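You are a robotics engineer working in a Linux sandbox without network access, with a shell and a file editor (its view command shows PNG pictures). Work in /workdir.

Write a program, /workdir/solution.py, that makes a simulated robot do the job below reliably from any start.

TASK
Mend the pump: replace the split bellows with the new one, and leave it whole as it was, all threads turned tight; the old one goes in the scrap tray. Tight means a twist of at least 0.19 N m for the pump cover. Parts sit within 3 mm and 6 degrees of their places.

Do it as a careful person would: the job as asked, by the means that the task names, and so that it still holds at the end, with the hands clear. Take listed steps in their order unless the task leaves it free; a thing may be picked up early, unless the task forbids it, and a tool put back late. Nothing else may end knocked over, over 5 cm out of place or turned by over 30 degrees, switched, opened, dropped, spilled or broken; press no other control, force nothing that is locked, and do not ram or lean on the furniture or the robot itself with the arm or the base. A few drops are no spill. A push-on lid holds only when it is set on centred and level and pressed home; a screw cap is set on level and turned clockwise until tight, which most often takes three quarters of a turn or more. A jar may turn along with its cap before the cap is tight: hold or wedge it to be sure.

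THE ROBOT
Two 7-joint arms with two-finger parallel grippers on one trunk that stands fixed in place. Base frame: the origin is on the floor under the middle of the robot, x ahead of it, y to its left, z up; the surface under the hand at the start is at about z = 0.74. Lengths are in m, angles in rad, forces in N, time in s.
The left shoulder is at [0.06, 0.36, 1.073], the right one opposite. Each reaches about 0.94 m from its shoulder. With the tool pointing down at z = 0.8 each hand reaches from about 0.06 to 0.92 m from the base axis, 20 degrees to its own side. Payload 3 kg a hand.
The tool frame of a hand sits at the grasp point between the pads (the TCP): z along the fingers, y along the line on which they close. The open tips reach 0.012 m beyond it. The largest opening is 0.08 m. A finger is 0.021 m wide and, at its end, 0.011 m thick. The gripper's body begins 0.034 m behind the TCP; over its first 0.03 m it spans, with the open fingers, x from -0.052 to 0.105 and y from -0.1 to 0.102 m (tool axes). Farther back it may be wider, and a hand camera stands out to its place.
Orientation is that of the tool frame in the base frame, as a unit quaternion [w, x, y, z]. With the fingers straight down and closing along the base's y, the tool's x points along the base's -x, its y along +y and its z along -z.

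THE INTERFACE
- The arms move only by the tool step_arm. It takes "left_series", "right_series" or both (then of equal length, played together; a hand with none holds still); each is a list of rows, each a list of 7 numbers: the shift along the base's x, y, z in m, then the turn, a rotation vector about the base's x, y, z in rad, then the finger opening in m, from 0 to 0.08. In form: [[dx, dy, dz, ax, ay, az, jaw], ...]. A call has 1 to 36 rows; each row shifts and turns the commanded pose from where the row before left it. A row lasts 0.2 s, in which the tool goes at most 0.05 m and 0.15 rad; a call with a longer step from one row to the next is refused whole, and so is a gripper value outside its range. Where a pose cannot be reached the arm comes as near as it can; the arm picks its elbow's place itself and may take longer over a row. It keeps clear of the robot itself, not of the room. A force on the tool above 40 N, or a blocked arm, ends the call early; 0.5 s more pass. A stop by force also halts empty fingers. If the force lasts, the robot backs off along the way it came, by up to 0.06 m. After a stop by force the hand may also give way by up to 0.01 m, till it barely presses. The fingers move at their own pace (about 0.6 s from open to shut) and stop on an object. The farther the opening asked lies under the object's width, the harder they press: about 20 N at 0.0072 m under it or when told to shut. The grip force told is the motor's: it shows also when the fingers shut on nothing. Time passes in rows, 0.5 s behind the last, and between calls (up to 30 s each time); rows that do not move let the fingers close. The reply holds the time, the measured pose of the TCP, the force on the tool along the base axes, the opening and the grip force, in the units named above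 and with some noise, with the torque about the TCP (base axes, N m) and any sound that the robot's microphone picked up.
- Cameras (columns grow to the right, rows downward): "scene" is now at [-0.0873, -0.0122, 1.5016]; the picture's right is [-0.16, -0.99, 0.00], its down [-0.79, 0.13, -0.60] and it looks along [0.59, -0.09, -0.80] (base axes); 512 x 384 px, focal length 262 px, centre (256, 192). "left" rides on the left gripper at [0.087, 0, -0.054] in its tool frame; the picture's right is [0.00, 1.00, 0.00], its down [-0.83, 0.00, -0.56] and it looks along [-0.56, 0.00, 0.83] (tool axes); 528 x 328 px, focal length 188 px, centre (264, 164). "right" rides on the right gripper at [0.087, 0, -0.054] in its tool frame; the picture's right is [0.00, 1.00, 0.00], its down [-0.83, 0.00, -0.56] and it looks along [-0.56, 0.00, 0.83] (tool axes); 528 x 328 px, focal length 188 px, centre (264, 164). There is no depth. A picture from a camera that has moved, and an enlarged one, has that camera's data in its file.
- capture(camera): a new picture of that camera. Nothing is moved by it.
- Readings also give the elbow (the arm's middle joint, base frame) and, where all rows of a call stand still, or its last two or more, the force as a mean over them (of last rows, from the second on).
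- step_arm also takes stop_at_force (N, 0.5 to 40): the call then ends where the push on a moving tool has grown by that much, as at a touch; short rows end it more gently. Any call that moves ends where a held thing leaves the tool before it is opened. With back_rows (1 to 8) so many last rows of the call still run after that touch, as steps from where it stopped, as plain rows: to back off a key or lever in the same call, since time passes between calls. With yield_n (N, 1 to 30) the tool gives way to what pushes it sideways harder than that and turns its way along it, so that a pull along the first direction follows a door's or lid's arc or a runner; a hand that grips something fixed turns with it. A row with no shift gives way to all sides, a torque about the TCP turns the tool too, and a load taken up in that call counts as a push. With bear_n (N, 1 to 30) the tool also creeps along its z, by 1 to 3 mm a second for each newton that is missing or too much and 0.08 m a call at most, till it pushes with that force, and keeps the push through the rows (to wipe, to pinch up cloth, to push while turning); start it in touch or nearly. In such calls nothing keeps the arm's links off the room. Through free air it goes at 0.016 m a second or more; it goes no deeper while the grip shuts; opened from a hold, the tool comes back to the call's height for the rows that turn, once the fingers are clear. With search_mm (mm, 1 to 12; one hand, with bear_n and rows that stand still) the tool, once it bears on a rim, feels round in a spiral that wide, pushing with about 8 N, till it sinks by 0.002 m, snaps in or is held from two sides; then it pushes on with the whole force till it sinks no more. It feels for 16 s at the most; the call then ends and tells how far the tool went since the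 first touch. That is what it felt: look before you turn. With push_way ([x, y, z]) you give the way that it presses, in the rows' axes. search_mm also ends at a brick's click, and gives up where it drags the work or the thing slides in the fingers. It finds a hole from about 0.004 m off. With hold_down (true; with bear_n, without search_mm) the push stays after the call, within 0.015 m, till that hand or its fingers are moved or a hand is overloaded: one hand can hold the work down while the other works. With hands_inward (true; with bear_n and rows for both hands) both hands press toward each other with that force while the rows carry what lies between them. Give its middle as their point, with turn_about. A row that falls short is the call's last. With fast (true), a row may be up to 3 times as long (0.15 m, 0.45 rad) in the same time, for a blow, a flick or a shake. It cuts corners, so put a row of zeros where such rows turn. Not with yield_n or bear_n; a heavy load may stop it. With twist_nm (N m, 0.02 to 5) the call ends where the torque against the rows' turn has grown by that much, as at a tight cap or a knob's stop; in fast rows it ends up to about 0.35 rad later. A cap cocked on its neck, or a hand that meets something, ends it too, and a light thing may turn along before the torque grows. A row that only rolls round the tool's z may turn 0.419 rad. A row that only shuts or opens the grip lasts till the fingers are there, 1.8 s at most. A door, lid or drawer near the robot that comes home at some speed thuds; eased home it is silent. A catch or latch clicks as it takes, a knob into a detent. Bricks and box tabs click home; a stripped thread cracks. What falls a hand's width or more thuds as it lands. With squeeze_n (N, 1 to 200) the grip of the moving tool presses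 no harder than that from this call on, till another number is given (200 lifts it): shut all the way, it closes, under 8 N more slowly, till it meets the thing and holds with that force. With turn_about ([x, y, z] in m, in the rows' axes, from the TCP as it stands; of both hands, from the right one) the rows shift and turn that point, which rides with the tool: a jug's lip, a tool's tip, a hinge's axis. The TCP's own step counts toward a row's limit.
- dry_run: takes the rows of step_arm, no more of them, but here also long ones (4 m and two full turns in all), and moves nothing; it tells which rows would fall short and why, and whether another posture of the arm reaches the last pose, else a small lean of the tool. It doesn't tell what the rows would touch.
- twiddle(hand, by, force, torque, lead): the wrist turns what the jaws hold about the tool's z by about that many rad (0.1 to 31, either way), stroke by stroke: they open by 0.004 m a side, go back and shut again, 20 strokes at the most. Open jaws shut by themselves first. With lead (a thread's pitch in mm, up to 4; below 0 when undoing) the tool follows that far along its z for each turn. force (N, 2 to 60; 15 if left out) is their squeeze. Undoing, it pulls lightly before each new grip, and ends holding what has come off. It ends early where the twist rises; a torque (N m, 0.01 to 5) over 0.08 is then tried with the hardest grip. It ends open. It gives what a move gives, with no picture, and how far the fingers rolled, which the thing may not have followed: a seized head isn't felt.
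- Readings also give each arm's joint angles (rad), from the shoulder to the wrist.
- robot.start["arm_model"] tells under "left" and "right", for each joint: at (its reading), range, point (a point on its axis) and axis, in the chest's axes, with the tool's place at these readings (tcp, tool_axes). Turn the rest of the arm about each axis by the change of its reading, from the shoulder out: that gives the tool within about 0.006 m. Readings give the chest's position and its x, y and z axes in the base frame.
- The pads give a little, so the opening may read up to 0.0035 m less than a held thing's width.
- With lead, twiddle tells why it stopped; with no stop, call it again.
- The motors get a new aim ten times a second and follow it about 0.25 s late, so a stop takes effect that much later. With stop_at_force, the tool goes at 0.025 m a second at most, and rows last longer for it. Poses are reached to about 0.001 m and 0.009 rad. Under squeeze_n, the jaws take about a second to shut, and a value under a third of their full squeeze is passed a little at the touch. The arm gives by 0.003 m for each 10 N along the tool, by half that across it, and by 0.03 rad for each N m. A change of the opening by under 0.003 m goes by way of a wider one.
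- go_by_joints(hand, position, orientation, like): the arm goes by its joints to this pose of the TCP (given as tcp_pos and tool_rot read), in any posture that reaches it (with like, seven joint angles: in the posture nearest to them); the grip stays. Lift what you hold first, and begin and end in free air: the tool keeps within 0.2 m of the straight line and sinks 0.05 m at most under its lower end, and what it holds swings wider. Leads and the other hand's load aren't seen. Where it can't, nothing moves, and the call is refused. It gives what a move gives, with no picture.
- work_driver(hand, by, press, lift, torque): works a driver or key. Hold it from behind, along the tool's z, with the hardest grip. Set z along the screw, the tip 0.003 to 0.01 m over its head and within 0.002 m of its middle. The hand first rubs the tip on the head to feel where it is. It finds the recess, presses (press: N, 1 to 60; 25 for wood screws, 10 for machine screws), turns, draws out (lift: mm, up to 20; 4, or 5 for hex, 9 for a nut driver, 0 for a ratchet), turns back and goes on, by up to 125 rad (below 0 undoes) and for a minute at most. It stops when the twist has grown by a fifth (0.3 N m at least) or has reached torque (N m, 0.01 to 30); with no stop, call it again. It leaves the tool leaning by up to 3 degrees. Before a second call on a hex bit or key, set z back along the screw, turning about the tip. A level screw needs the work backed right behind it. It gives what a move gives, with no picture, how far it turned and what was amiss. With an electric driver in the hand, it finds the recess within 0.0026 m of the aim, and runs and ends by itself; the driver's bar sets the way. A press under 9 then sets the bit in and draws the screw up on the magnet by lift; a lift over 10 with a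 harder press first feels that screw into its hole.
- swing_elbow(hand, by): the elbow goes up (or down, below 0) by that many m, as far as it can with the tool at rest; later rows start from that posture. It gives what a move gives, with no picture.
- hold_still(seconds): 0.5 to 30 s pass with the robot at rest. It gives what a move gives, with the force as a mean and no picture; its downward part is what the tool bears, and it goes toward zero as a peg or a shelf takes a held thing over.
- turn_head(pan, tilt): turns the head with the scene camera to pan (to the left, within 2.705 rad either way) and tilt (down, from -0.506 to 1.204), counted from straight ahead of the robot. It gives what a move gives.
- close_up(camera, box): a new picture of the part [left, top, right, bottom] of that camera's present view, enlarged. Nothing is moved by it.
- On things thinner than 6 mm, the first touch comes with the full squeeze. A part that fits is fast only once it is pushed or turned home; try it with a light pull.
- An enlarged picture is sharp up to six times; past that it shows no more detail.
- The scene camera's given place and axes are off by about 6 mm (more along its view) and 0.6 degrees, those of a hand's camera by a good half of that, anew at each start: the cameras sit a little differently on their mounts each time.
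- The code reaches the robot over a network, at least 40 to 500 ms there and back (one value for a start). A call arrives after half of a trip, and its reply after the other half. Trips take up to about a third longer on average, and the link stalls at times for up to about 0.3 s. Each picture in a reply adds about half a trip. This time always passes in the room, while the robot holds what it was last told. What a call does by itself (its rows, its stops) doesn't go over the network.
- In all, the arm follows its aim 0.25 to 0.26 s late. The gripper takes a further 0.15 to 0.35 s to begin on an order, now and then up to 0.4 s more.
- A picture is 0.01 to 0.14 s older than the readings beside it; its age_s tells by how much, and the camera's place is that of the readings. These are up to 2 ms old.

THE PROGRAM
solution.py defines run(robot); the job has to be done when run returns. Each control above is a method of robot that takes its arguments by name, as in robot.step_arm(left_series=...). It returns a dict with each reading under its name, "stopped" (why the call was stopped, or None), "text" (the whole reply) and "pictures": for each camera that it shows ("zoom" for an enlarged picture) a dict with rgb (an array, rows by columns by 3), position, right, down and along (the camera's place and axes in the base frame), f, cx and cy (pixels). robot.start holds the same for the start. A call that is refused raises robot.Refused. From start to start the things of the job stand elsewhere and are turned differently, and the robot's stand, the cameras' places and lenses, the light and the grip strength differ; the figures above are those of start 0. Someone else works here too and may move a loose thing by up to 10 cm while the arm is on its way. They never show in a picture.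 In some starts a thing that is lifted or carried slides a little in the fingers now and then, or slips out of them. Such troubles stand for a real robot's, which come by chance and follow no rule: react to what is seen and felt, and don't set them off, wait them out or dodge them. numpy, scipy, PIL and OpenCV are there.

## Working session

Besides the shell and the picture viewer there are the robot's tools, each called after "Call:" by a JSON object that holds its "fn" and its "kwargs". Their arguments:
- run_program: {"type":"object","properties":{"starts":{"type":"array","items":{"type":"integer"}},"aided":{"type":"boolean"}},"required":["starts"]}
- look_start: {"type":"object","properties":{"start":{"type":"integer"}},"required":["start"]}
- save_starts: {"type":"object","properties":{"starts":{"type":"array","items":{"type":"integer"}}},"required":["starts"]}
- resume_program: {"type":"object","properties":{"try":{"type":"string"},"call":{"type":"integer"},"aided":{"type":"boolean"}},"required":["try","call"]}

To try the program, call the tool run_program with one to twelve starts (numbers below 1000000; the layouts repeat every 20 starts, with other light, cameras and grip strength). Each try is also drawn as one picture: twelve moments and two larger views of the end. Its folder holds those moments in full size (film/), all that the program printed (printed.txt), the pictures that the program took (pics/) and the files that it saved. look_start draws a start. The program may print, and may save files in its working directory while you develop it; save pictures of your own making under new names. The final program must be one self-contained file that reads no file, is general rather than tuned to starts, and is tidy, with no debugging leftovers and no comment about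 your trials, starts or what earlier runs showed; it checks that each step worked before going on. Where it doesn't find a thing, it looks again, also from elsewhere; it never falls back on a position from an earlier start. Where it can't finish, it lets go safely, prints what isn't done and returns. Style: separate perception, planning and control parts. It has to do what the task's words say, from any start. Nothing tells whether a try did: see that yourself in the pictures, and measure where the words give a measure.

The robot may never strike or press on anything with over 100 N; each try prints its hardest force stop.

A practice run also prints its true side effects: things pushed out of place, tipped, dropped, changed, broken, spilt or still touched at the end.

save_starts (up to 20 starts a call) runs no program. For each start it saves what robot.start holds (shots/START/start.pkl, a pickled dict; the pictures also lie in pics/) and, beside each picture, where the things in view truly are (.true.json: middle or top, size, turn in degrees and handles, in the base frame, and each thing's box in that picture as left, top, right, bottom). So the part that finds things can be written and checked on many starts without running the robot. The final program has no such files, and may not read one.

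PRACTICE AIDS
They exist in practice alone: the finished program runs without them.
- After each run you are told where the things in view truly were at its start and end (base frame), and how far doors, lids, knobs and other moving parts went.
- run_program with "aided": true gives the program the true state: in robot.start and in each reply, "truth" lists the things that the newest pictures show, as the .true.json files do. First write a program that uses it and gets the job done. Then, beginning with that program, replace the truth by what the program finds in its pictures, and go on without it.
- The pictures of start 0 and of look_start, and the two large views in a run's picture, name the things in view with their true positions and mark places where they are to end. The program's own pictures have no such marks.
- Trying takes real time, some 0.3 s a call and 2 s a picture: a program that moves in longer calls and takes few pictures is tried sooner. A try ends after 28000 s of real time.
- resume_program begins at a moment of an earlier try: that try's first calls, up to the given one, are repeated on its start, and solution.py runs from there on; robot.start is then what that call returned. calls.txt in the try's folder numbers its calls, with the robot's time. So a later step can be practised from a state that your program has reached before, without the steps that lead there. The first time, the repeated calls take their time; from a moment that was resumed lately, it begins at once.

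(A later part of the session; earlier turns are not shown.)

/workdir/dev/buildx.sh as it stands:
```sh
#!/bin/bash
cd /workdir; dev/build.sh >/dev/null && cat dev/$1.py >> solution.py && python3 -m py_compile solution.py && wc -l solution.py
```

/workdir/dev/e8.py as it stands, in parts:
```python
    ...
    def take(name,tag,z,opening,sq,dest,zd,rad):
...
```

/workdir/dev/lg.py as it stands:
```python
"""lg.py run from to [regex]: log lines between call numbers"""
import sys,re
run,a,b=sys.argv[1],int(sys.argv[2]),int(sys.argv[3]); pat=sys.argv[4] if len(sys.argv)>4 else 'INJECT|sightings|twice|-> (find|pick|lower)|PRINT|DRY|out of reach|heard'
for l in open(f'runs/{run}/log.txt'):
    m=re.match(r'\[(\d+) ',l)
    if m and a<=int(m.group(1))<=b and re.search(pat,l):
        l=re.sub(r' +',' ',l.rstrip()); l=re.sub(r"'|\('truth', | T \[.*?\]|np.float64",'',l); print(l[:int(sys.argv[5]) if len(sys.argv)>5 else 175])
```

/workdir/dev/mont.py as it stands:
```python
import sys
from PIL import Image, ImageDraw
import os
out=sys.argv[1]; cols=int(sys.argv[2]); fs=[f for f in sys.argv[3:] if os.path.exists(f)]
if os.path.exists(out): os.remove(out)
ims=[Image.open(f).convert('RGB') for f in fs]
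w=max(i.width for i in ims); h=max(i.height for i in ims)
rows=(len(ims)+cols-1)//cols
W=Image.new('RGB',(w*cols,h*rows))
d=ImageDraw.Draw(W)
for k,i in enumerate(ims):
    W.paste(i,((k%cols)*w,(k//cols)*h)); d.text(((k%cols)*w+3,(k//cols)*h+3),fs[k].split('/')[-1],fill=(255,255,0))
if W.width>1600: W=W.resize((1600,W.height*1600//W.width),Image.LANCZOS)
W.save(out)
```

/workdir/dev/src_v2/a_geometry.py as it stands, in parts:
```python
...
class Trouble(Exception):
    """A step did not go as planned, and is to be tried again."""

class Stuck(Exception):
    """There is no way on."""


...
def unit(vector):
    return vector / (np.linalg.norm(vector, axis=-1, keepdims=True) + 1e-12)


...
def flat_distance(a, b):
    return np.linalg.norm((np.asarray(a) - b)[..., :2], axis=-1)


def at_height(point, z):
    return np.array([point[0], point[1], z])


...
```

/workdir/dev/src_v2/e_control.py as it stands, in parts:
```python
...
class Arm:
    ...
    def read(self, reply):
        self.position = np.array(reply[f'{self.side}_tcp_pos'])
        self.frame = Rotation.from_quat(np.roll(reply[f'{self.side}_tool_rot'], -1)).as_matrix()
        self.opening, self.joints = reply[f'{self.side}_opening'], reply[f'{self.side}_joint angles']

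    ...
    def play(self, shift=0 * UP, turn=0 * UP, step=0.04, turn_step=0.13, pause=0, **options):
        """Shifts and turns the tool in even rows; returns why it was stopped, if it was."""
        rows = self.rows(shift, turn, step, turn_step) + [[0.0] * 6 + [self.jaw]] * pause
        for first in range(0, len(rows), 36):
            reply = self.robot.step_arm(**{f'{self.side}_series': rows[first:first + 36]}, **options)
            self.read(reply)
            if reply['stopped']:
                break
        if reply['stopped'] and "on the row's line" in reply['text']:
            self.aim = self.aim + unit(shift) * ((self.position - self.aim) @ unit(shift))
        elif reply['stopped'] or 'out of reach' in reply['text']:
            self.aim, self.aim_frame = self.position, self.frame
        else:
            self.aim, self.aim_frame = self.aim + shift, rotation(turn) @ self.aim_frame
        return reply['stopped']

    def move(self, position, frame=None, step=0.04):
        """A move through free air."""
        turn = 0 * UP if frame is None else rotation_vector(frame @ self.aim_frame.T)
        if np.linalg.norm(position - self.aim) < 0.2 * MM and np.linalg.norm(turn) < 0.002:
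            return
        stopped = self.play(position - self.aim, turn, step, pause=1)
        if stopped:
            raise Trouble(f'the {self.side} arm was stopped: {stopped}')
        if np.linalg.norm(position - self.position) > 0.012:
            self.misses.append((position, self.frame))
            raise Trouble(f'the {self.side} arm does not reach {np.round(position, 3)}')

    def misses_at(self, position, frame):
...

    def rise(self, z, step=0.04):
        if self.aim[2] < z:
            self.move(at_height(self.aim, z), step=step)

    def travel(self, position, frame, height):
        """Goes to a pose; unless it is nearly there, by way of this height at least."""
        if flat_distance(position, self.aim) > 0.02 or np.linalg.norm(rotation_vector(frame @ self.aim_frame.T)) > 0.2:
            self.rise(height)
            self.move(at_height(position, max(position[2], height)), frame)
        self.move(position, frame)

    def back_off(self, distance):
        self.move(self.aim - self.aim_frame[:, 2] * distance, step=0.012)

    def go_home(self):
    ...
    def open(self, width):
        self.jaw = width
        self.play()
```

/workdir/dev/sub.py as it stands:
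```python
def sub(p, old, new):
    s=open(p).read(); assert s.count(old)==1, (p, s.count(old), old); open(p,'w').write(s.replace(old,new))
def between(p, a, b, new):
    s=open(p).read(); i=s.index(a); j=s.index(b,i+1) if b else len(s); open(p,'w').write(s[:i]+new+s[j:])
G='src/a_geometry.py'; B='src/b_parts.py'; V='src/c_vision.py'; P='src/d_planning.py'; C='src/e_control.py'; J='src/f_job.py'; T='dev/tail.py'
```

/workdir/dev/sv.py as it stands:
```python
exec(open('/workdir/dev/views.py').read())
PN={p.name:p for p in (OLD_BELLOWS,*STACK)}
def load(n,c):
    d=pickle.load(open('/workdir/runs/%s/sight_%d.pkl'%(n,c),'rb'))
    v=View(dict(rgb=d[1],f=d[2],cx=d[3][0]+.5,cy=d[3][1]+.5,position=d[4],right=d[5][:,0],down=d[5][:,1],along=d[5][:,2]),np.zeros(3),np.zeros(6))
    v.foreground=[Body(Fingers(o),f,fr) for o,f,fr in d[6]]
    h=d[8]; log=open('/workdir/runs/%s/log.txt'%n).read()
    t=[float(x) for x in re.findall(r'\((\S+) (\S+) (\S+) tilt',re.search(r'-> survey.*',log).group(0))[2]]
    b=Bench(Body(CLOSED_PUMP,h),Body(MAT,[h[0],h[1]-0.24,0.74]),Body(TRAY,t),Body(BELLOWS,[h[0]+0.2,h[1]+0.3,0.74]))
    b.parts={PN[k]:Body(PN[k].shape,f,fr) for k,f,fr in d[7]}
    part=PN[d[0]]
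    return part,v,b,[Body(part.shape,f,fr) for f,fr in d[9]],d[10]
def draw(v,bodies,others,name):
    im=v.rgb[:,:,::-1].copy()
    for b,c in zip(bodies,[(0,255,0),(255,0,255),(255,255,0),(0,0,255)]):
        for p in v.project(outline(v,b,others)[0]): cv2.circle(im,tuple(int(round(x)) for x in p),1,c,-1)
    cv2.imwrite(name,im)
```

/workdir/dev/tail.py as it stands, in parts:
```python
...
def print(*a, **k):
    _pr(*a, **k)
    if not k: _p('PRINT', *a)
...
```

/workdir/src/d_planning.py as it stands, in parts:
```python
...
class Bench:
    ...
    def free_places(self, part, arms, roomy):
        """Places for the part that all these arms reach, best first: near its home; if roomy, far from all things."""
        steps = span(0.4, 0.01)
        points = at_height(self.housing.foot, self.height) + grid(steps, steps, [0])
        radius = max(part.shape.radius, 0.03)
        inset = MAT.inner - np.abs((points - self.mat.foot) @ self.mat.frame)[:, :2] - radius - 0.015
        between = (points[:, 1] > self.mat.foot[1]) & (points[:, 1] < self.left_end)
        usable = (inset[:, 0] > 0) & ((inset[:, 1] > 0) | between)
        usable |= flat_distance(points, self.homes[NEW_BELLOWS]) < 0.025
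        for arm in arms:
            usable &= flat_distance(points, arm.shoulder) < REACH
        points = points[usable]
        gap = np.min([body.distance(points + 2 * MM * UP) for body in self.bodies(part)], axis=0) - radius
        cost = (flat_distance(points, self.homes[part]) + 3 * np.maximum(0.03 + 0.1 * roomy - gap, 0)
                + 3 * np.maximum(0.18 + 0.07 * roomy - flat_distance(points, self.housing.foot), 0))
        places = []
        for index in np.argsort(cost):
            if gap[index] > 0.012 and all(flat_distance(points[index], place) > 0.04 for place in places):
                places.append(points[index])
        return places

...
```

```bash
cd /workdir; grep -n INJECT runs/037_start12/log.txt; N=$(grep INJECT runs/037_start12/log.txt | tail -1 | sed 's/\[\([0-9]*\).*/\1/'); python3 dev/lg.py 037_start12 $N $((N+70)) "INJECT|sightings|twice|-> (find|pick|lower|search)|PRINT|TROUBLE|measure " 200
```

```text
58:[86 121] INJECT pump button from pump row 6 of 7
169:[249 401] INJECT pressure plate from pump row 4 of 11
270:[371 611] INJECT pressure plate from bench row 0 of 5
381:[511 791] INJECT pump button from bench row 4 of 7
[511 791] -> pick (op, 0.0434, hold, 0, grip, (0.0002 -0.0000 0.0181 tilt 179.9), rot, [0.0, 0.0, -0.0])
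[511 791] INJECT pump button from bench row 4 of 7
[513 797] PRINT Once more: injected drop of the pump button.
[519 803] measure (0.6298 -0.2880 0.8084 tilt 0.0) sup 0.06 d [ 0.5 11.4 0. ] 1.0s
[522 807] sightings 30 poses at [ 0.66 -0.25 0.75]: [] 4.2s
[524 813] sightings 30 poses at [ 0.66 -0.38 0.75]: [] 3.6s
[526 818] sightings 30 poses at [ 0.53 -0.25 0.75]: [] 5.6s
[528 826] sightings 30 poses at [ 0.53 -0.38 0.75]: [] 3.3s
[530 831] sightings 30 poses at [ 0.66 -0.12 0.75]: [(0.6162 -0.1582 0.7593 tilt 100.4), (0.6144 -0.1197 0.7685 tilt 101.4), (0.6140 -0.1132 0.7636 tilt 100.2)] 4.2s
[534 838] measure_twice (0.6258 -0.1697 0.7287 tilt 112.8) sup 0.35 colour [76. 87. 87.] 3.4s
[538 844] measure_twice (0.5637 -0.1191 0.7750 tilt 180.0) sup 0.00 colour [39. 6. 5.5] 2.9s
[541 850] sightings 30 poses at [ 0.53 -0.12 0.75]: [(0.6037 -0.1585 0.7669 tilt 107.5), (0.5973 -0.1570 0.7717 tilt 104.3)] 2.0s
[545 854] measure_twice (0.5721 -0.1504 0.7874 tilt 102.0) sup 0.20 colour [91. 81. 80.5] 2.9s
[549 860] measure_twice (0.5985 -0.1414 0.7717 tilt 96.2) sup 0.51 colour [32. 5. 3.] 2.7s
[552 867] sightings 30 poses at [ 0.66 -0.51 0.75]: [] 2.9s
[554 871] sightings 30 poses at [ 0.53 -0.51 0.75]: [] 3.5s
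[556 877] sightings 30 poses at [ 0.4 -0.25 0.75]: [(0.4576 -0.2074 0.7747 tilt 101.4), (0.3469 -0.2502 0.7680 tilt 97.0), (0.3460 -0.2433 0.7739 tilt 96.9)] 3.8s
[560 884] measure_twice (0.4514 -0.1982 0.7561 tilt 180.0) sup 0.10 colour [58. 71. 63.] 3.6s
[564 890] measure_twice (0.3547 -0.2588 0.7808 tilt 76.2) sup 0.09 colour [135. 121. 73.] 3.2s
[567 896] sightings 30 poses at [ 0.4 -0.38 0.75]: [(0.3462 -0.3304 0.7733 tilt 96.6), (0.3462 -0.3413 0.7742 tilt 96.8)] 4.6s
[571 903] measure_twice (0.3624 -0.3247 0.7882 tilt 69.2) sup 0.37 colour [122. 108. 90.] 3.6s
[575 909] measure_twice (0.3408 -0.3332 0.7802 tilt 103.4) sup 0.41 colour [135. 103. 82.] 2.6s
[578 916] sightings 293 poses at [ 0.66 -0.25 0.76]: [(0.7222 -0.2785 0.7624 tilt 56.0)] 6.9s
```

```bash
cd /workdir; ls runs/037_start12 | head -30; ls runs/037_start12/pics | sed -n '1,3p'; cat dev/pics.py; python3 - <<'E'
import pickle,glob
for f in sorted(glob.glob('/workdir/runs/037_start12/sight_*.pkl'),key=lambda f:int(f.split('_')[-1][:-4])):
    d=pickle.load(open(f,'rb'))
    if d[-1] and int(f.split('_')[-1][:-4])>511: print(f.split('/')[-1],d[-1])
E
grep -n "TROUBLE\|-> search" runs/037_start12/log.txt | tail -8 | cut -c1-200
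```

```text
calls.txt
film
film.png
log.txt
pics
printed.txt
sight_1005.pkl
sight_1016.pkl
sight_1018.pkl
sight_1020.pkl
sight_1027.pkl
sight_1029.pkl
sight_1031.pkl
sight_1042.pkl
sight_1053.pkl
sight_1060.pkl
sight_107.pkl
sight_1071.pkl
sight_1082.pkl
sight_1093.pkl
sight_1100.pkl
sight_1111.pkl
sight_1113.pkl
sight_1120.pkl
sight_1131.pkl
sight_114.pkl
sight_1142.pkl
sight_1144.pkl
sight_1157.pkl
sight_1161.pkl
000_left.json
000_left.png
000_right.json
"""pics.py run call [call...] : montage of the pictures taken at these calls"""
import sys,os,subprocess,glob
run=sys.argv[1] if os.path.isdir(sys.argv[1]) else 'runs/'+sys.argv[1]
calls=[l.split() for l in open(run+'/calls.txt') if l.strip() and l.split()[0].isdigit()]
shots=[(int(c[0]),c[3]) for c in calls if c[3] in('close_up','capture')]
files=[f for f in sorted(glob.glob(run+'/pics/*.png'),key=lambda f:int(os.path.basename(f).split('_')[0])) if not os.path.basename(f).startswith('000')]
assert len(files)==len(shots),(len(files),len(shots))
m={c:f for (c,_),f in zip(shots,files)}
if __name__=='__main__':
    sel=[]
    for a in sys.argv[2:]:
        lo,hi=(map(int,a.split('-')) if '-' in a else (int(a),int(a)))
        sel+=[m[c] for c in sorted(m) if lo<=c<=hi]
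    print([ (c,os.path.basename(f)) for c,f in m.items() if f in sel])
    subprocess.run(['python3','dev/mont.py','m1.png',str(min(len(sel),4 if len(sel)>6 else 3))]+sel)
sight_522.pkl ('truth', [0.094, -0.148, 0.058], 180)
sight_524.pkl ('truth', [0.094, -0.148, 0.058], 180)
sight_526.pkl ('truth', [0.094, -0.148, 0.058], 180)
sight_528.pkl ('truth', [0.094, -0.148, 0.058], 180)
sight_530.pkl ('truth', [0.094, -0.148, 0.058], 180)
sight_541.pkl ('truth', [0.094, -0.148, 0.058], 180)
sight_552.pkl ('truth', [0.094, -0.148, 0.058], 180)
sight_554.pkl ('truth', [0.094, -0.148, 0.058], 180)
sight_556.pkl ('truth', [0.094, -0.148, 0.058], 180)
sight_567.pkl ('truth', [0.094, -0.148, 0.058], 180)
sight_578.pkl ('truth', [0.094, -0.148, 0.058], 180)
sight_585.pkl ('truth', [0.094, -0.148, 0.058], 180)
sight_592.pkl ('truth', [0.094, -0.148, 0.058], 180)
sight_594.pkl ('truth', [0.094, -0.148, 0.058], 180)
sight_605.pkl ('truth', [0.094, -0.148, 0.058], 180)
sight_616.pkl ('truth', [0.094, -0.148, 0.058], 180)
sight_618.pkl ('truth', [0.094, -0.148, 0.058], 180)
sight_620.pkl ('truth', [0.094, -0.148, 0.058], 180)
sight_627.pkl ('truth', [0.094, -0.148, 0.058], 180)
sight_629.pkl ('truth', [0.094, -0.148, 0.058], 180)
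sight_631.pkl ('truth', [0.094, -0.148, 0.058], 180)
sight_642.pkl ('truth', [0.094, -0.148, 0.058], 180)
sight_653.pkl ('truth', [0.094, -0.148, 0.058], 180)
sight_664.pkl ('truth', [0.094, -0.148, 0.058], 180)
sight_671.pkl ('truth', [0.094, -0.148, 0.058], 180)
sight_673.pkl ('truth', [0.094, -0.148, 0.058], 180)
sight_684.pkl ('truth', [0.094, -0.148, 0.058], 180)
sight_691.pkl ('truth', [0.094, -0.148, 0.058], 180)
sight_703.pkl ('truth', [0.094, -0.148, 0.058], 180)
sight_707.pkl ('truth', [0.094, -0.148, 0.058], 180)
sight_714.pkl ('truth', [0.094, -0.148, 0.058], 180)
sight_725.pkl ('truth', [0.094, -0.148, 0.058], 180)
sight_737.pkl ('truth', [0.094, -0.148, 0.058], 180)
sight_748.pkl ('truth', [0.094, -0.148, 0.058], 180)
sight_759.pkl ('truth', [0.094, -0.148, 0.058], 180)
sight_771.pkl ('truth', [0.094, -0.148, 0.058], 180)
sight_782.pkl ('truth', [0.094, -0.148, 0.058], 180)
sight_784.pkl ('truth', [0.094, -0.148, 0.058], 180)
sight_796.pkl ('truth', [0.094, -0.148, 0.058], 180)
sight_798.pkl ('truth', [0.094, -0.148, 0.058], 180)
sight_810.pkl ('truth', [0.094, -0.148, 0.058], 180)
sight_821.pkl ('truth', [0.094, -0.148, 0.058], 180)
sight_835.pkl ('truth', [0.094, -0.148, 0.058], 180)
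sight_846.pkl ('truth', [0.094, -0.148, 0.058], 180)
sight_854.pkl ('truth', [0.094, -0.148, 0.058], 180)
sight_865.pkl ('truth', [0.094, -0.148, 0.058], 180)
sight_877.pkl ('truth', [0.094, -0.148, 0.058], 180)
sight_884.pkl ('truth', [0.094, -0.148, 0.058], 180)
sight_895.pkl ('truth', [0.094, -0.148, 0.058], 180)
sight_918.pkl ('truth', [0.094, -0.148, 0.058], 180)
sight_929.pkl ('truth', [0.094, -0.148, 0.058], 180)
sight_931.pkl ('truth', [0.094, -0.148, 0.058], 180)
sight_933.pkl ('truth', [0.094, -0.148, 0.058], 180)
sight_935.pkl ('truth', [0.094, -0.148, 0.058], 180)
sight_946.pkl ('truth', [0.094, -0.148, 0.058], 180)
sight_948.pkl ('truth', [0.094, -0.148, 0.058], 180)
sight_959.pkl ('truth', [0.094, -0.148, 0.058], 180)
sight_961.pkl ('truth', [0.094, -0.148, 0.058], 180)
sight_972.pkl ('truth', [0.094, -0.148, 0.058], 180)
sight_979.pkl ('truth', [0.094, -0.148, 0.058], 180)
sight_986.pkl ('truth', [0.094, -0.148, 0.058], 180)
sight_988.pkl ('truth', [0.094, -0.148, 0.058], 180)
sight_990.pkl ('truth', [0.094, -0.148, 0.058], 180)
sight_992.pkl ('truth', [0.094, -0.148, 0.058], 180)
sight_994.pkl ('truth', [0.094, -0.148, 0.058], 180)
sight_1005.pkl ('truth', [0.094, -0.148, 0.058], 180)
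sight_1016.pkl ('truth', [0.094, -0.148, 0.058], 180)
sight_1018.pkl ('truth', [0.094, -0.148, 0.058], 180)
sight_1020.pkl ('truth', [0.094, -0.148, 0.058], 180)
sight_1027.pkl ('truth', [0.094, -0.148, 0.058], 180)
sight_1029.pkl ('truth', [0.094, -0.148, 0.058], 180)
sight_1031.pkl ('truth', [0.094, -0.148, 0.058], 180)
sight_1042.pkl ('truth', [0.094, -0.148, 0.058], 180)
sight_1053.pkl ('truth', [0.094, -0.148, 0.058], 180)
sight_1060.pkl ('truth', [0.094, -0.148, 0.058], 180)
sight_1071.pkl ('truth', [0.094, -0.148, 0.058], 180)
sight_1082.pkl ('truth', [0.094, -0.148, 0.058], 180)
sight_1093.pkl ('truth', [0.094, -0.148, 0.058], 180)
sight_1100.pkl ('truth', [0.094, -0.148, 0.058], 180)
sight_1111.pkl ('truth', [0.094, -0.148, 0.058], 180)
sight_1113.pkl ('truth', [0.094, -0.148, 0.058], 180)
sight_1120.pkl ('truth', [0.094, -0.148, 0.058], 180)
sight_1131.pkl ('truth', [0.094, -0.148, 0.058], 180)
sight_1142.pkl ('truth', [0.094, -0.148, 0.058], 180)
sight_1144.pkl ('truth', [0.094, -0.148, 0.058], 180)
sight_1157.pkl ('truth', [0.094, -0.148, 0.058], 180)
sight_1161.pkl ('truth', [0.094, -0.148, 0.058], 180)
sight_1172.pkl ('truth', [0.094, -0.148, 0.058], 180)
sight_1183.pkl ('truth', [0.094, -0.148, 0.058], 180)
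sight_1195.pkl ('truth', [0.094, -0.148, 0.058], 180)
sight_1206.pkl ('truth', [0.094, -0.148, 0.058], 180)
sight_1217.pkl ('truth', [0.094, -0.148, 0.058], 180)
sight_1221.pkl ('truth', [0.094, -0.148, 0.058], 180)
sight_1228.pkl ('truth', [0.094, -0.148, 0.058], 180)
sight_1240.pkl ('truth', [0.094, -0.148, 0.058], 180)
sight_1251.pkl ('truth', [0.094, -0.148, 0.058], 180)
sight_1262.pkl ('truth', [0.094, -0.148, 0.058], 180)
sight_1273.pkl ('truth', [0.094, -0.148, 0.058], 180)
107:[173 295]    -> search ([0.6312, -0.2991, 0.7535], 'tilt 0', ('truth', [0.631, -0.299, 0.752], 0))
170:[251 408]   TROUBLE in park injected drop of the pressure plate
185:[269 439]    -> search ([0.5093, -0.2557, 0.7477], 'tilt 0', ('truth', [0.509, -0.255, 0.747], 0))
222:[302 495]   TROUBLE in pick the new bellows is not before the fingers
238:[333 560]    -> search ([0.6228, 0.0315, 0.7639], 'tilt 1', ('truth', [0.623, 0.032, 0.763], 0))
280:[386 631]    -> search ([0.5214, -0.2264, 0.7547], 'tilt 9', ('truth', [0.522, -0.226, 0.754], 9))
563:[906 1653]    -> search ([0.4981, -0.6499, 0.7517], 'tilt 175', ('truth', [0.094, -0.148, 0.058], 180))
570:[910 1656]   TROUBLE in pick the pump button is not before the fingers
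```

View /workdir/runs/037_start12/film.png

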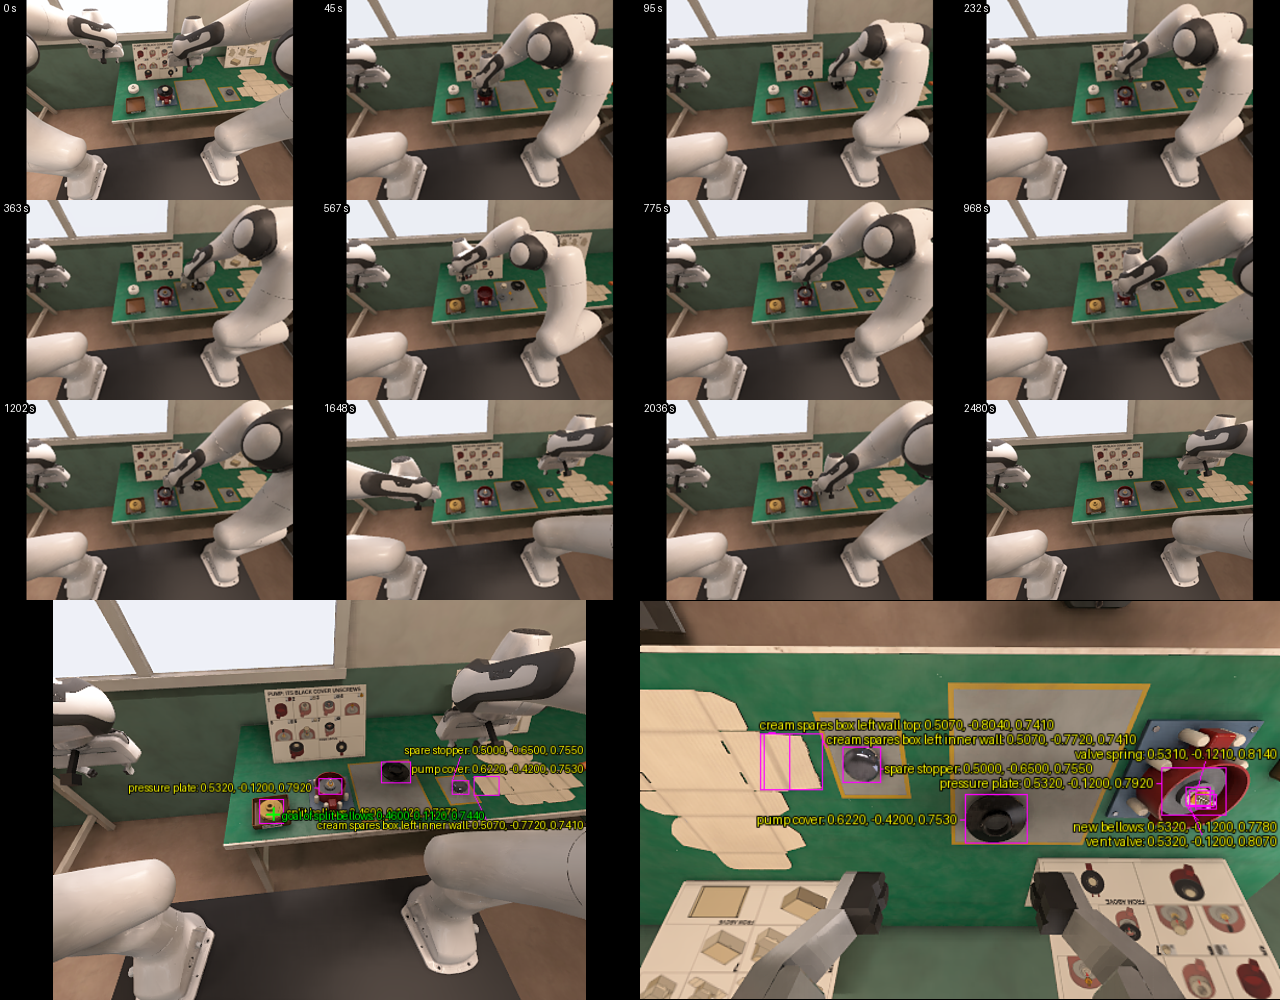

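```bash
cd /workdir; cat > /tmp/p.py <<'E'
exec(open('dev/sub.py').read())
sub(G,'''class Stuck(Exception):''','''class OutOfReach(Trouble):
    """An arm fell short of the pose that it was told to take."""


class Stuck(Exception):''')
sub(C,'''        if reply['stopped'] and "on the row's line" in reply['text']:
''','''        if 'out of reach' in reply['text']:
            self.misses.append((self.position, self.frame))
        if reply['stopped'] and "on the row's line" in reply['text']:
''')
sub(C,'''            self.misses.append((position, self.frame))
            raise Trouble(f'the {self.side} arm does not reach {np.round(position, 3)}')
''','''            raise OutOfReach(f'the {self.side} arm does not reach {np.round(position, 3)}')
''')
between(C,'    def rise(self','    def travel(self','''    def rise(self, z, step=0.04):
        """Goes straight up to this height; where the arm cannot, it goes on aslant, toward the middle of its reach."""
        try:
            self.move(at_height(self.aim, max(z, self.aim[2])), step=step)
        except OutOfReach:
            way = (self.aim - self.shoulder) * [1, 1, 0]
            self.move(at_height(self.aim + 0.05 * np.sign(0.55 - np.linalg.norm(way)) * unit(way), z), step=step)

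''')
sub(C,'''        self.move(self.aim - self.aim_frame[:, 2] * distance, step=0.012)
''','''        with suppress(OutOfReach):
            self.move(self.aim - self.aim_frame[:, 2] * distance, step=0.012)
''')
sub(P,'''                + 3 * np.maximum(0.18 + 0.07 * roomy - flat_distance(points, self.housing.foot), 0))
''','''                + 3 * np.maximum(0.18 + 0.07 * roomy - flat_distance(points, self.housing.foot), 0)
                + 3 * np.maximum(0.42 * roomy - flat_distance(points, arms[0].shoulder), 0))
''')
E
python3 /tmp/p.py; grep -h "out of reach" runs/03[56]*/log.txt | cut -c1-230 | head; dev/buildx.sh x_drop
```

```text
[210 294]    step [0.6292, -0.0686, 0.8748] F [0.6, 0.1, -1.0] T [0.0, 0.0, 0.01] op 0.0801 left hand out of reach, approached as far as the arm can: row 5 (row 5: joint 7 at its end (1 is at the shoulder); short by 0.001 m and 0.
[213 355]    step [0.6304, -0.0212, 0.8732] F [-0.3, 0.1, 0.3] T [0.0, 0.02, -0.02] op 0.0799 left hand out of reach, approached as far as the arm can: row 6 (row 6: joint 7 at its end (1 is at the shoulder); short by 0.001 m and 
[192 317]    step [0.5289, -0.0197, 0.8743] F [0.0, 0.0, -0.7] T [-0.02, 0.01, 0.01] op 0.0799 left hand out of reach, approached as far as the arm can: row 6 (row 6: joint 7 at its end (1 is at the shoulder); short by 0.001 m and
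[221 366]    step [0.627, -0.0212, 0.8762] F [0.1, -0.2, 0.6] T [0.02, -0.02, 0.01] op 0.08 left hand out of reach, approached as far as the arm can: row 6 (row 6: joint 7 at its end (1 is at the shoulder); short by 0.001 m and 0.
[220 334]    step [0.5766, -0.0195, 0.875] F [-0.2, -0.5, 1.2] T [-0.01, -0.02, -0.02] op 0.0801 left hand out of reach, approached as far as the arm can: row 6 (row 6: joint 7 at its end (1 is at the shoulder); short by 0.001 m a
[210 331]    step [0.6318, -0.0714, 0.875] F [0.1, -0.5, 0.2] T [0.01, -0.02, 0.0] op 0.0802 left hand out of reach, approached as far as the arm can: row 5 (row 5: joint 7 at its end (1 is at the shoulder); short by 0.001 m and 0
1731 solution.py
```

Call:
{"fn": "run_program", "kwargs": {"starts": [10,11,13], "aided": true}}

```text
start 10: the program ran to its end; ended at 1014 s after 663 calls; force stops 0; side effects: none; picture: runs/038_start10/film.png
truly, at the start (base frame, m): new bellows middle [0.745, 0.129, 0.763], turned 73.0 degrees; pump button middle [0.63, -0.07, 0.818], turned -90.0 degrees; pump cover middle [0.63, -0.07, 0.814], turned -90.0 degrees; scrap tray top [0.547, 0.102, 0.744], turned -168.0 degrees; scrap tray middle [0.547, 0.102, 0.755], turned -168.0 degrees; pump lid housing middle [0.62, -0.07, 0.779], turned -90.0 degrees
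truly, at the end (base frame, m): new bellows middle [0.629, -0.068, 0.778], turned 74.0 degrees; pump button middle [0.629, -0.069, 0.818], turned 7.0 degrees; pump cover middle [0.629, -0.069, 0.814], turned -24.0 degrees; split bellows middle [0.547, 0.102, 0.767], turned -90.0 degrees; scrap tray top [0.547, 0.102, 0.744], turned -168.0 degrees; spare stopper middle [0.6, -0.6, 0.755], turned 90.0 degrees; cream spares box left inner wall middle [0.607, -0.722, 0.741], turned to 0.0 degrees (shut 90.0, open 0.0); cream spares box left wall top middle [0.607, -0.754, 0.741], turned to 0.0 degrees (shut 90.0, open 0.0); cream spares box left front ear middle [0.524, -0.797, 0.741], turned to -0.0 degrees (shut 90.0, open 0.0)
truly, parts that move: cream spares box left inner wall turns from 90 (shut) to 0 (open) degrees: 0 at the start, 0 to 0 on the way, 0 at the end; cream spares box left wall top turns from 90 (shut) to 0 (open) degrees: 0 at the start, 0 to 0 on the way, 0 at the end; cream spares box left front ear turns from 90 (shut) to 0 (open) degrees: -0 at the start, -0 to -0 on the way, -0 at the end; cream spares box left back ear turns from 90 (shut) to 0 (open) degrees: 0 at the start, 0 to 0 on the way, 0 at the end; cream spares box left outer wall turns from 90 (shut) to 0 (open) degrees: -0 at the start, -0 to -0 on the way, -0 at the end; cream spares box left lid wing turns from 90 (shut) to 0 (open) degrees: 0 at the start, 0 to 0 on the way, 0 at the end
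Once more: injected drop of the pump button.
Once more: the pump button is not before the fingers.
Once more: the right arm does not reach [ 0.547 -0.298  0.8  ].
Once more: the right arm does not reach [ 0.545 -0.294  0.784].
Once more: injected drop of the pressure plate.
Once more: injected drop of the pressure plate.
Once more: injected drop of the pump button.
The pump is mended.

start 11: the program ran to its end; ended at 1010 s after 626 calls; force stops 0; side effects: none; picture: runs/038_start11/film.png
truly, at the start (base frame, m): new bellows middle [0.582, 0.073, 0.763], turned 86.0 degrees; pump button middle [0.43, -0.07, 0.818], turned -90.0 degrees; pump cover middle [0.43, -0.07, 0.814], turned -90.0 degrees; scrap tray top [0.441, 0.125, 0.744], turned -84.0 degrees; scrap tray middle [0.441, 0.125, 0.755], turned -84.0 degrees; pump lid housing middle [0.42, -0.07, 0.779], turned -90.0 degrees; leaflet middle [0.794, -0.103, 0.873], turned -99.0 degrees
truly, at the end (base frame, m): new bellows middle [0.428, -0.07, 0.778], turned 85.0 degrees; pump button middle [0.427, -0.069, 0.818], turned -55.0 degrees; pump cover middle [0.428, -0.07, 0.814], turned -24.0 degrees; split bellows middle [0.441, 0.125, 0.767], turned -89.0 degrees; scrap tray top [0.441, 0.125, 0.744], turned -84.0 degrees; spare stopper middle [0.4, -0.6, 0.755], turned 90.0 degrees; cream spares box left inner wall middle [0.407, -0.722, 0.741], turned to 0.0 degrees (shut 90.0, open 0.0); cream spares box left wall top middle [0.407, -0.754, 0.741], turned to 0.0 degrees (shut 90.0, open 0.0); cream spares box left outer wall middle [0.407, -0.787, 0.741], turned to -0.0 degrees (shut 90.0, open 0.0); cream spares box left back ear middle [0.489, -0.797, 0.741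], turned to 0.0 degrees (shut 90.0, open 0.0); cream spares box left front ear middle [0.324, -0.797, 0.741], turned to -0.0 degrees (shut 90.0, open 0.0)
truly, parts that move: cream spares box left inner wall turns from 90 (shut) to 0 (open) degrees: 0 at the start, 0 to 0 on the way, 0 at the end; cream spares box left outer wall turns from 90 (shut) to 0 (open) degrees: -0 at the start, -0 to -0 on the way, -0 at the end; cream spares box left back ear turns from 90 (shut) to 0 (open) degrees: 0 at the start, 0 to 0 on the way, 0 at the end; cream spares box left front ear turns from 90 (shut) to 0 (open) degrees: -0 at the start, -0 to -0 on the way, -0 at the end; cream spares box left lid wing turns from 90 (shut) to 0 (open) degrees: 0 at the start, 0 to 0 on the way, 0 at the end; cream spares box left wall top turns from 90 (shut) to 0 (open) degrees: 0 at the start, 0 to 0 on the way, 0 at the end
Once more: injected drop of the pump button.
Once more: injected drop of the pressure plate.
Once more: injected drop of the pressure plate.
Once more: the new bellows is not before the fingers.
Once more: injected drop of the pump button.
The pump is mended.

start 13: the program ran to its end; ended at 1917 s after 834 calls; force stops 0; side effects: none; picture: runs/038_start13/film.png
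truly, at the start (base frame, m): new bellows middle [0.711, 0.213, 0.763], turned -61.0 degrees; pump button middle [0.63, -0.02, 0.818], turned -90.0 degrees; pump cover middle [0.63, -0.02, 0.814], turned -90.0 degrees; scrap tray top [0.523, 0.243, 0.744], turned -89.0 degrees; pump lid housing middle [0.62, -0.02, 0.779], turned -90.0 degrees; scrap tray middle [0.523, 0.243, 0.755], turned -89.0 degrees
truly, at the end (base frame, m): new bellows middle [0.63, -0.018, 0.778], turned -61.0 degrees; pressure plate middle [0.63, -0.017, 0.792], turned -83.0 degrees; vent valve middle [0.63, -0.018, 0.807], turned -86.0 degrees; valve spring middle [0.63, -0.018, 0.814], turned -90.0 degrees; pump button middle [0.65, -0.054, 0.811], turned -175.0 degrees; pump cover middle [0.71, -0.33, 0.753], turned 65.0 degrees; split bellows middle [0.522, 0.242, 0.767], turned -89.0 degrees; scrap tray top [0.523, 0.243, 0.744], turned -89.0 degrees; spare stopper middle [0.599, -0.549, 0.755], turned 90.0 degrees; cream spares box left inner wall middle [0.607, -0.672, 0.741], turned to 0.0 degrees (shut 90.0, open 0.0); scrap tray middle [0.523, 0.243, 0.755], turned -89.0 degrees; cream spares box left front ear middle [0.524, -0.747, 0.741], turned to -0.0 degrees (shut 90.0, open 0.0); cream spares box left wall top middle [0.607, -0.704, 0.741], turned to 0.0 degrees (shut 90.0, open 0.0); cream spares box left outer wall middle [0.607, -0.737, 0.741], turned to -0.0 degrees (shut 90.0, open 0.0)
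truly, parts that move: cream spares box left inner wall turns from 90 (shut) to 0 (open) degrees: 0 at the start, 0 to 0 on the way, 0 at the end; cream spares box left front ear turns from 90 (shut) to 0 (open) degrees: -0 at the start, -0 to -0 on the way, -0 at the end; cream spares box left outer wall turns from 90 (shut) to 0 (open) degrees: -0 at the start, -0 to -0 on the way, -0 at the end; cream spares box left back ear turns from 90 (shut) to 0 (open) degrees: 0 at the start, 0 to 0 on the way, 0 at the end; cream spares box left lid wing turns from 90 (shut) to 0 (open) degrees: 0 at the start, 0 to 0 on the way, 0 at the end; cream spares box lid turns from 90 (shut) to 0 (open) degrees: -0 at the start, -0 to -0 on the way, -0 at the end; cream spares box back wall turns from 90 (shut) to 0 (open) degrees: -0 at the start, -0 to -0 on the way, -0 at the end; cream spares box tuck flap turns from 90 (shut) to 0 (open) degrees: -0 at the start, -0 to -0 on the way, -0 at the end
Once more: injected drop of the pump button.
Once more: injected drop of the pressure plate.
Once more: injected drop of the pressure plate.
Once more: injected drop of the pump button.
Once more: the pump button could not be taken up.
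Once more: the pump button could not be taken up.
Once more: the pump button is not before the fingers.
Once more: the pump button is not before the fingers.
Once more: the pump button is not before the fingers.
Once more: the pump button could not be taken up.
Once more: the pump button is not before the fingers.
Once more: the pump button is not before the fingers.
Gave up: the pump button is not before the fingers. Not done: put the pump button in; put the pump cover in; screw the cover tight; see that the split bellows still lies in the tray.
```

```bash
cd /workdir; N=$(grep INJECT runs/038_start13/log.txt | tail -1 | sed 's/\[\([0-9]*\).*/\1/'); python3 dev/lg.py 038_start13 $N 900 "INJECT|-> (find|pick|lower)|PRINT|measure |step" 170 | head -70
```

```text
[406 747] -> pick (op, 0.0438, hold, 0, grip, (0.0003 0.0000 0.0181 tilt 179.9), rot, [0.0, 0.0, -0.01])
[406 747] INJECT pump button from bench row 4 of 6
[408 754] PRINT Once more: injected drop of the pump button.
[414 761] measure (0.7009 -0.1697 0.8077 tilt 0.0) sup 0.08 d [-10.8 1.3 0. ] 1.3s
[736 1751] -> find ([0.597, -0.5491, 0.7534], tilt 180, [0.65, -0.054, 0.811], 103))
[740 1756] measure (0.6014 -0.5497 0.7670 tilt 178.2) sup 0.53 d [ 4.3 -1. 1.3] 1.0s
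[742 1762] measure (0.5979 -0.5491 0.7670 tilt 178.2) sup 0.50 d [-3.5 0.6 0. ] 0.9s
[748 1772] PRINT Once more: the pump button could not be taken up.
[753 1778] measure (0.5951 -0.5495 0.7663 tilt 176.7) sup 0.60 d [-2. 0.2 -0.3] 1.1s
[753 1778] -> find ([0.5957, -0.5491, 0.7541], tilt 177, [0.65, -0.054, 0.811], 103))
[757 1785] measure (0.5986 -0.5493 0.7691 tilt 171.2) sup 0.62 d [ 1. -0.2 2.8] 1.1s
[760 1792] measure (0.5970 -0.5510 0.7691 tilt 171.2) sup 0.54 d [-1.6 -1.9 0. ] 0.9s
[765 1801] PRINT Once more: the pump button could not be taken up.
[770 1807] measure (0.5955 -0.5486 0.7637 tilt 174.2) sup 0.58 d [ 1.6 2.9 -2.7] 1.1s
[770 1807] -> find ([0.5967, -0.5484, 0.7515], tilt 174, [0.65, -0.054, 0.811], 103))
[774 1813] measure (0.5973 -0.5468 0.7637 tilt 174.2) sup 0.45 d [1.7 1.8 0. ] 1.0s
[774 1813] PRINT Once more: the pump button is not before the fingers.
[779 1820] measure (0.5956 -0.5487 0.7637 tilt 174.2) sup 0.57 d [ 0.1 -0.2 0. ] 1.1s
[779 1820] -> find ([0.5969, -0.5486, 0.7515], tilt 174, [0.65, -0.054, 0.811], 103))
[783 1826] measure (0.5992 -0.5496 0.7637 tilt 174.2) sup 0.35 d [ 3.6 -1. 0. ] 0.9s
[783 1826] PRINT Once more: the pump button is not before the fingers.
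[788 1834] measure (0.5957 -0.5489 0.7637 tilt 174.2) sup 0.58 d [ 0. -0.2 0. ] 1.1s
[788 1834] -> find ([0.5969, -0.5487, 0.7515], tilt 174, [0.65, -0.054, 0.811], 103))
[792 1841] measure (0.5982 -0.5483 0.7669 tilt 172.2) sup 0.54 d [-0.1 1.2 3.2] 0.9s
[795 1848] measure (0.5964 -0.5481 0.7669 tilt 172.2) sup 0.45 d [-1.9 0.1 0. ] 1.1s
[795 1848] PRINT Once more: the pump button is not before the fingers.
[800 1857] measure (0.5953 -0.5489 0.7637 tilt 174.2) sup 0.58 d [-0.4 -0. 0. ] 1.2s
[800 1857] -> find ([0.5965, -0.5488, 0.7515], tilt 174, [0.65, -0.054, 0.811], 103))
[804 1864] measure (0.5971 -0.5504 0.7651 tilt 177.7) sup 0.52 d [ 1. -1.7 1.4] 1.2s
[807 1872] measure (0.5997 -0.5501 0.7671 tilt 178.0) sup 0.57 d [2.4 0.7 2. ] 1.0s
[811 1880] PRINT Once more: the pump button could not be taken up.
[816 1886] measure (0.5953 -0.5488 0.7637 tilt 174.4) sup 0.61 d [-3.1 1. -1.6] 1.1s
[816 1886] -> find ([0.5965, -0.5486, 0.7515], tilt 174, [0.65, -0.054, 0.811], 103))
[820 1893] measure (0.5969 -0.5518 0.7637 tilt 174.4) sup 0.35 d [ 1.6 -2.9 0. ] 1.1s
[820 1893] PRINT Once more: the pump button is not before the fingers.
[825 1900] measure (0.5952 -0.5490 0.7637 tilt 174.4) sup 0.56 d [-0.1 -0.2 0. ] 1.2s
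[825 1900] -> find ([0.5964, -0.5488, 0.7515], tilt 174, [0.65, -0.054, 0.811], 103))
[829 1907] measure (0.5989 -0.5463 0.7637 tilt 174.4) sup 0.34 d [3.7 2.7 0. ] 1.3s
[829 1907] PRINT Once more: the pump button is not before the fingers.
[829 1907] PRINT Gave up: the pump button is not before the fingers. Not done: put the pump button in; put the pump cover in; screw the cover tight; see that the split be
```

```bash
cd /workdir; python3 dev/lg.py 038_start13 414 740 "sightings|twice" 170 | grep -v ": \[\] " | awk '/sup 0.[4-9]|879 poses/' | head -30; grep "879 poses" runs/038_start13/log.txt | tail -1 | cut -c1-30; cat dev/sights.py
```

```text
[471 898] sightings 879 poses at [ 0.63 -0.02 0.77]: [(0.6287 -0.0167 0.7903 tilt 15.9), (0.6231 -0.0158 0.7935 tilt 6.3)] 25.6s
[475 928] measure_twice (0.6320 -0.0160 0.7883 tilt 169.5) sup 0.41 colour [111. 109. 107.] 6.6s
[507 1038] measure_twice (0.7238 0.0381 0.7300 tilt 110.2) sup 0.45 colour [70.5 89. 74.5] 3.8s
[563 1206] measure_twice (0.5990 -0.5498 0.7619 tilt 180.0) sup 0.49 colour [99. 95. 96.] 3.7s
[629 1389] measure_twice (0.5043 0.3109 0.7749 tilt 103.9) sup 0.45 colour [55. 40. 30.] 5.4s
[637 1422] measure_twice (0.7249 0.0367 0.7307 tilt 113.0) sup 0.40 colour [69. 89.5 72.5] 5.0s
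[665 1543] measure_twice (0.5986 -0.5495 0.7622 tilt 180.0) sup 0.50 colour [89. 86. 87.] 4.0s
[669 1552] measure_twice (0.5970 -0.5491 0.7657 tilt 180.0) sup 0.53 colour [92. 88.5 90. ] 4.0s
[708 1669] measure_twice (0.5070 0.3115 0.7738 tilt 104.1) sup 0.51 colour [54. 39.5 31. ] 5.7s
[471 898]    sightings 879 pos
import sys,pickle,cv2,numpy as np,subprocess
fs=[]
for a in sys.argv[1:]:
    n,c=a.split(':'); d=pickle.load(open('runs/%s/sight_%s.pkl'%(n,c),'rb')); f='/tmp/%s_%s.png'%(n[-2:],c); cv2.imwrite(f,d[1][:,:,::-1]); fs.append(f)
subprocess.run(['python3','dev/mont.py','m1.png','3']+fs)
```

```bash
cd /workdir; python3 dev/pics.py 038_start13 471-475; cat dev/t_bench.py
```

```text
[(471, '522_zoom.png'), (473, '525_zoom.png'), (475, '527_zoom.png')]
exec(open('/workdir/dev/sv.py').read())
from multiprocessing import Pool
cv2.setNumThreads(1)
def cases():
    out=[]
    for f in sorted(glob.glob('/workdir/runs/0[23]*/sight_*.pkl')):
        d=pickle.load(open(f,'rb'))
        if len(d)<11 or not d[10]: continue
        P=np.array([Body(PN[d[0]].shape,p,fr).middle for p,fr in d[9]]); tl=np.degrees([np.arccos(np.clip(fr[2,2],-1,1)) for p,fr in d[9]])
        t=np.array(d[10][1]); tt=d[10][2]
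        if d[0]=='valve spring': tt=min(tt,180-tt)
        ok=(np.abs(P[:,:2]-t[:2]).max(axis=1)<TILE)&(np.abs(P[:,2]-t[2])<0.014)&(np.abs(tl-tt)<9)
        if ok.any(): out.append((f.split('/')[3],int(f.split('_')[-1][:-4])))
    return out
def one(a):
    part,v,b,poses,truth=load(*a); others=b.bodies(part); t=time.process_time()
    gs=sightings(part,v,poses,TILE,others)
    r=[(round(np.linalg.norm(g.middle-truth[1])*1000),round(np.degrees(g.tilt)),round(rated(v,g,others).support,2)) for g in gs[:3]]
    return '%s %d %s tilt %d n%d %s %.0fs'%(*a,part.name,truth[2],len(poses),r,time.process_time()-t)
if __name__=='__main__':
    with Pool(2) as p:
        for r in p.imap(one,cases()): print(r,flush=True)
```

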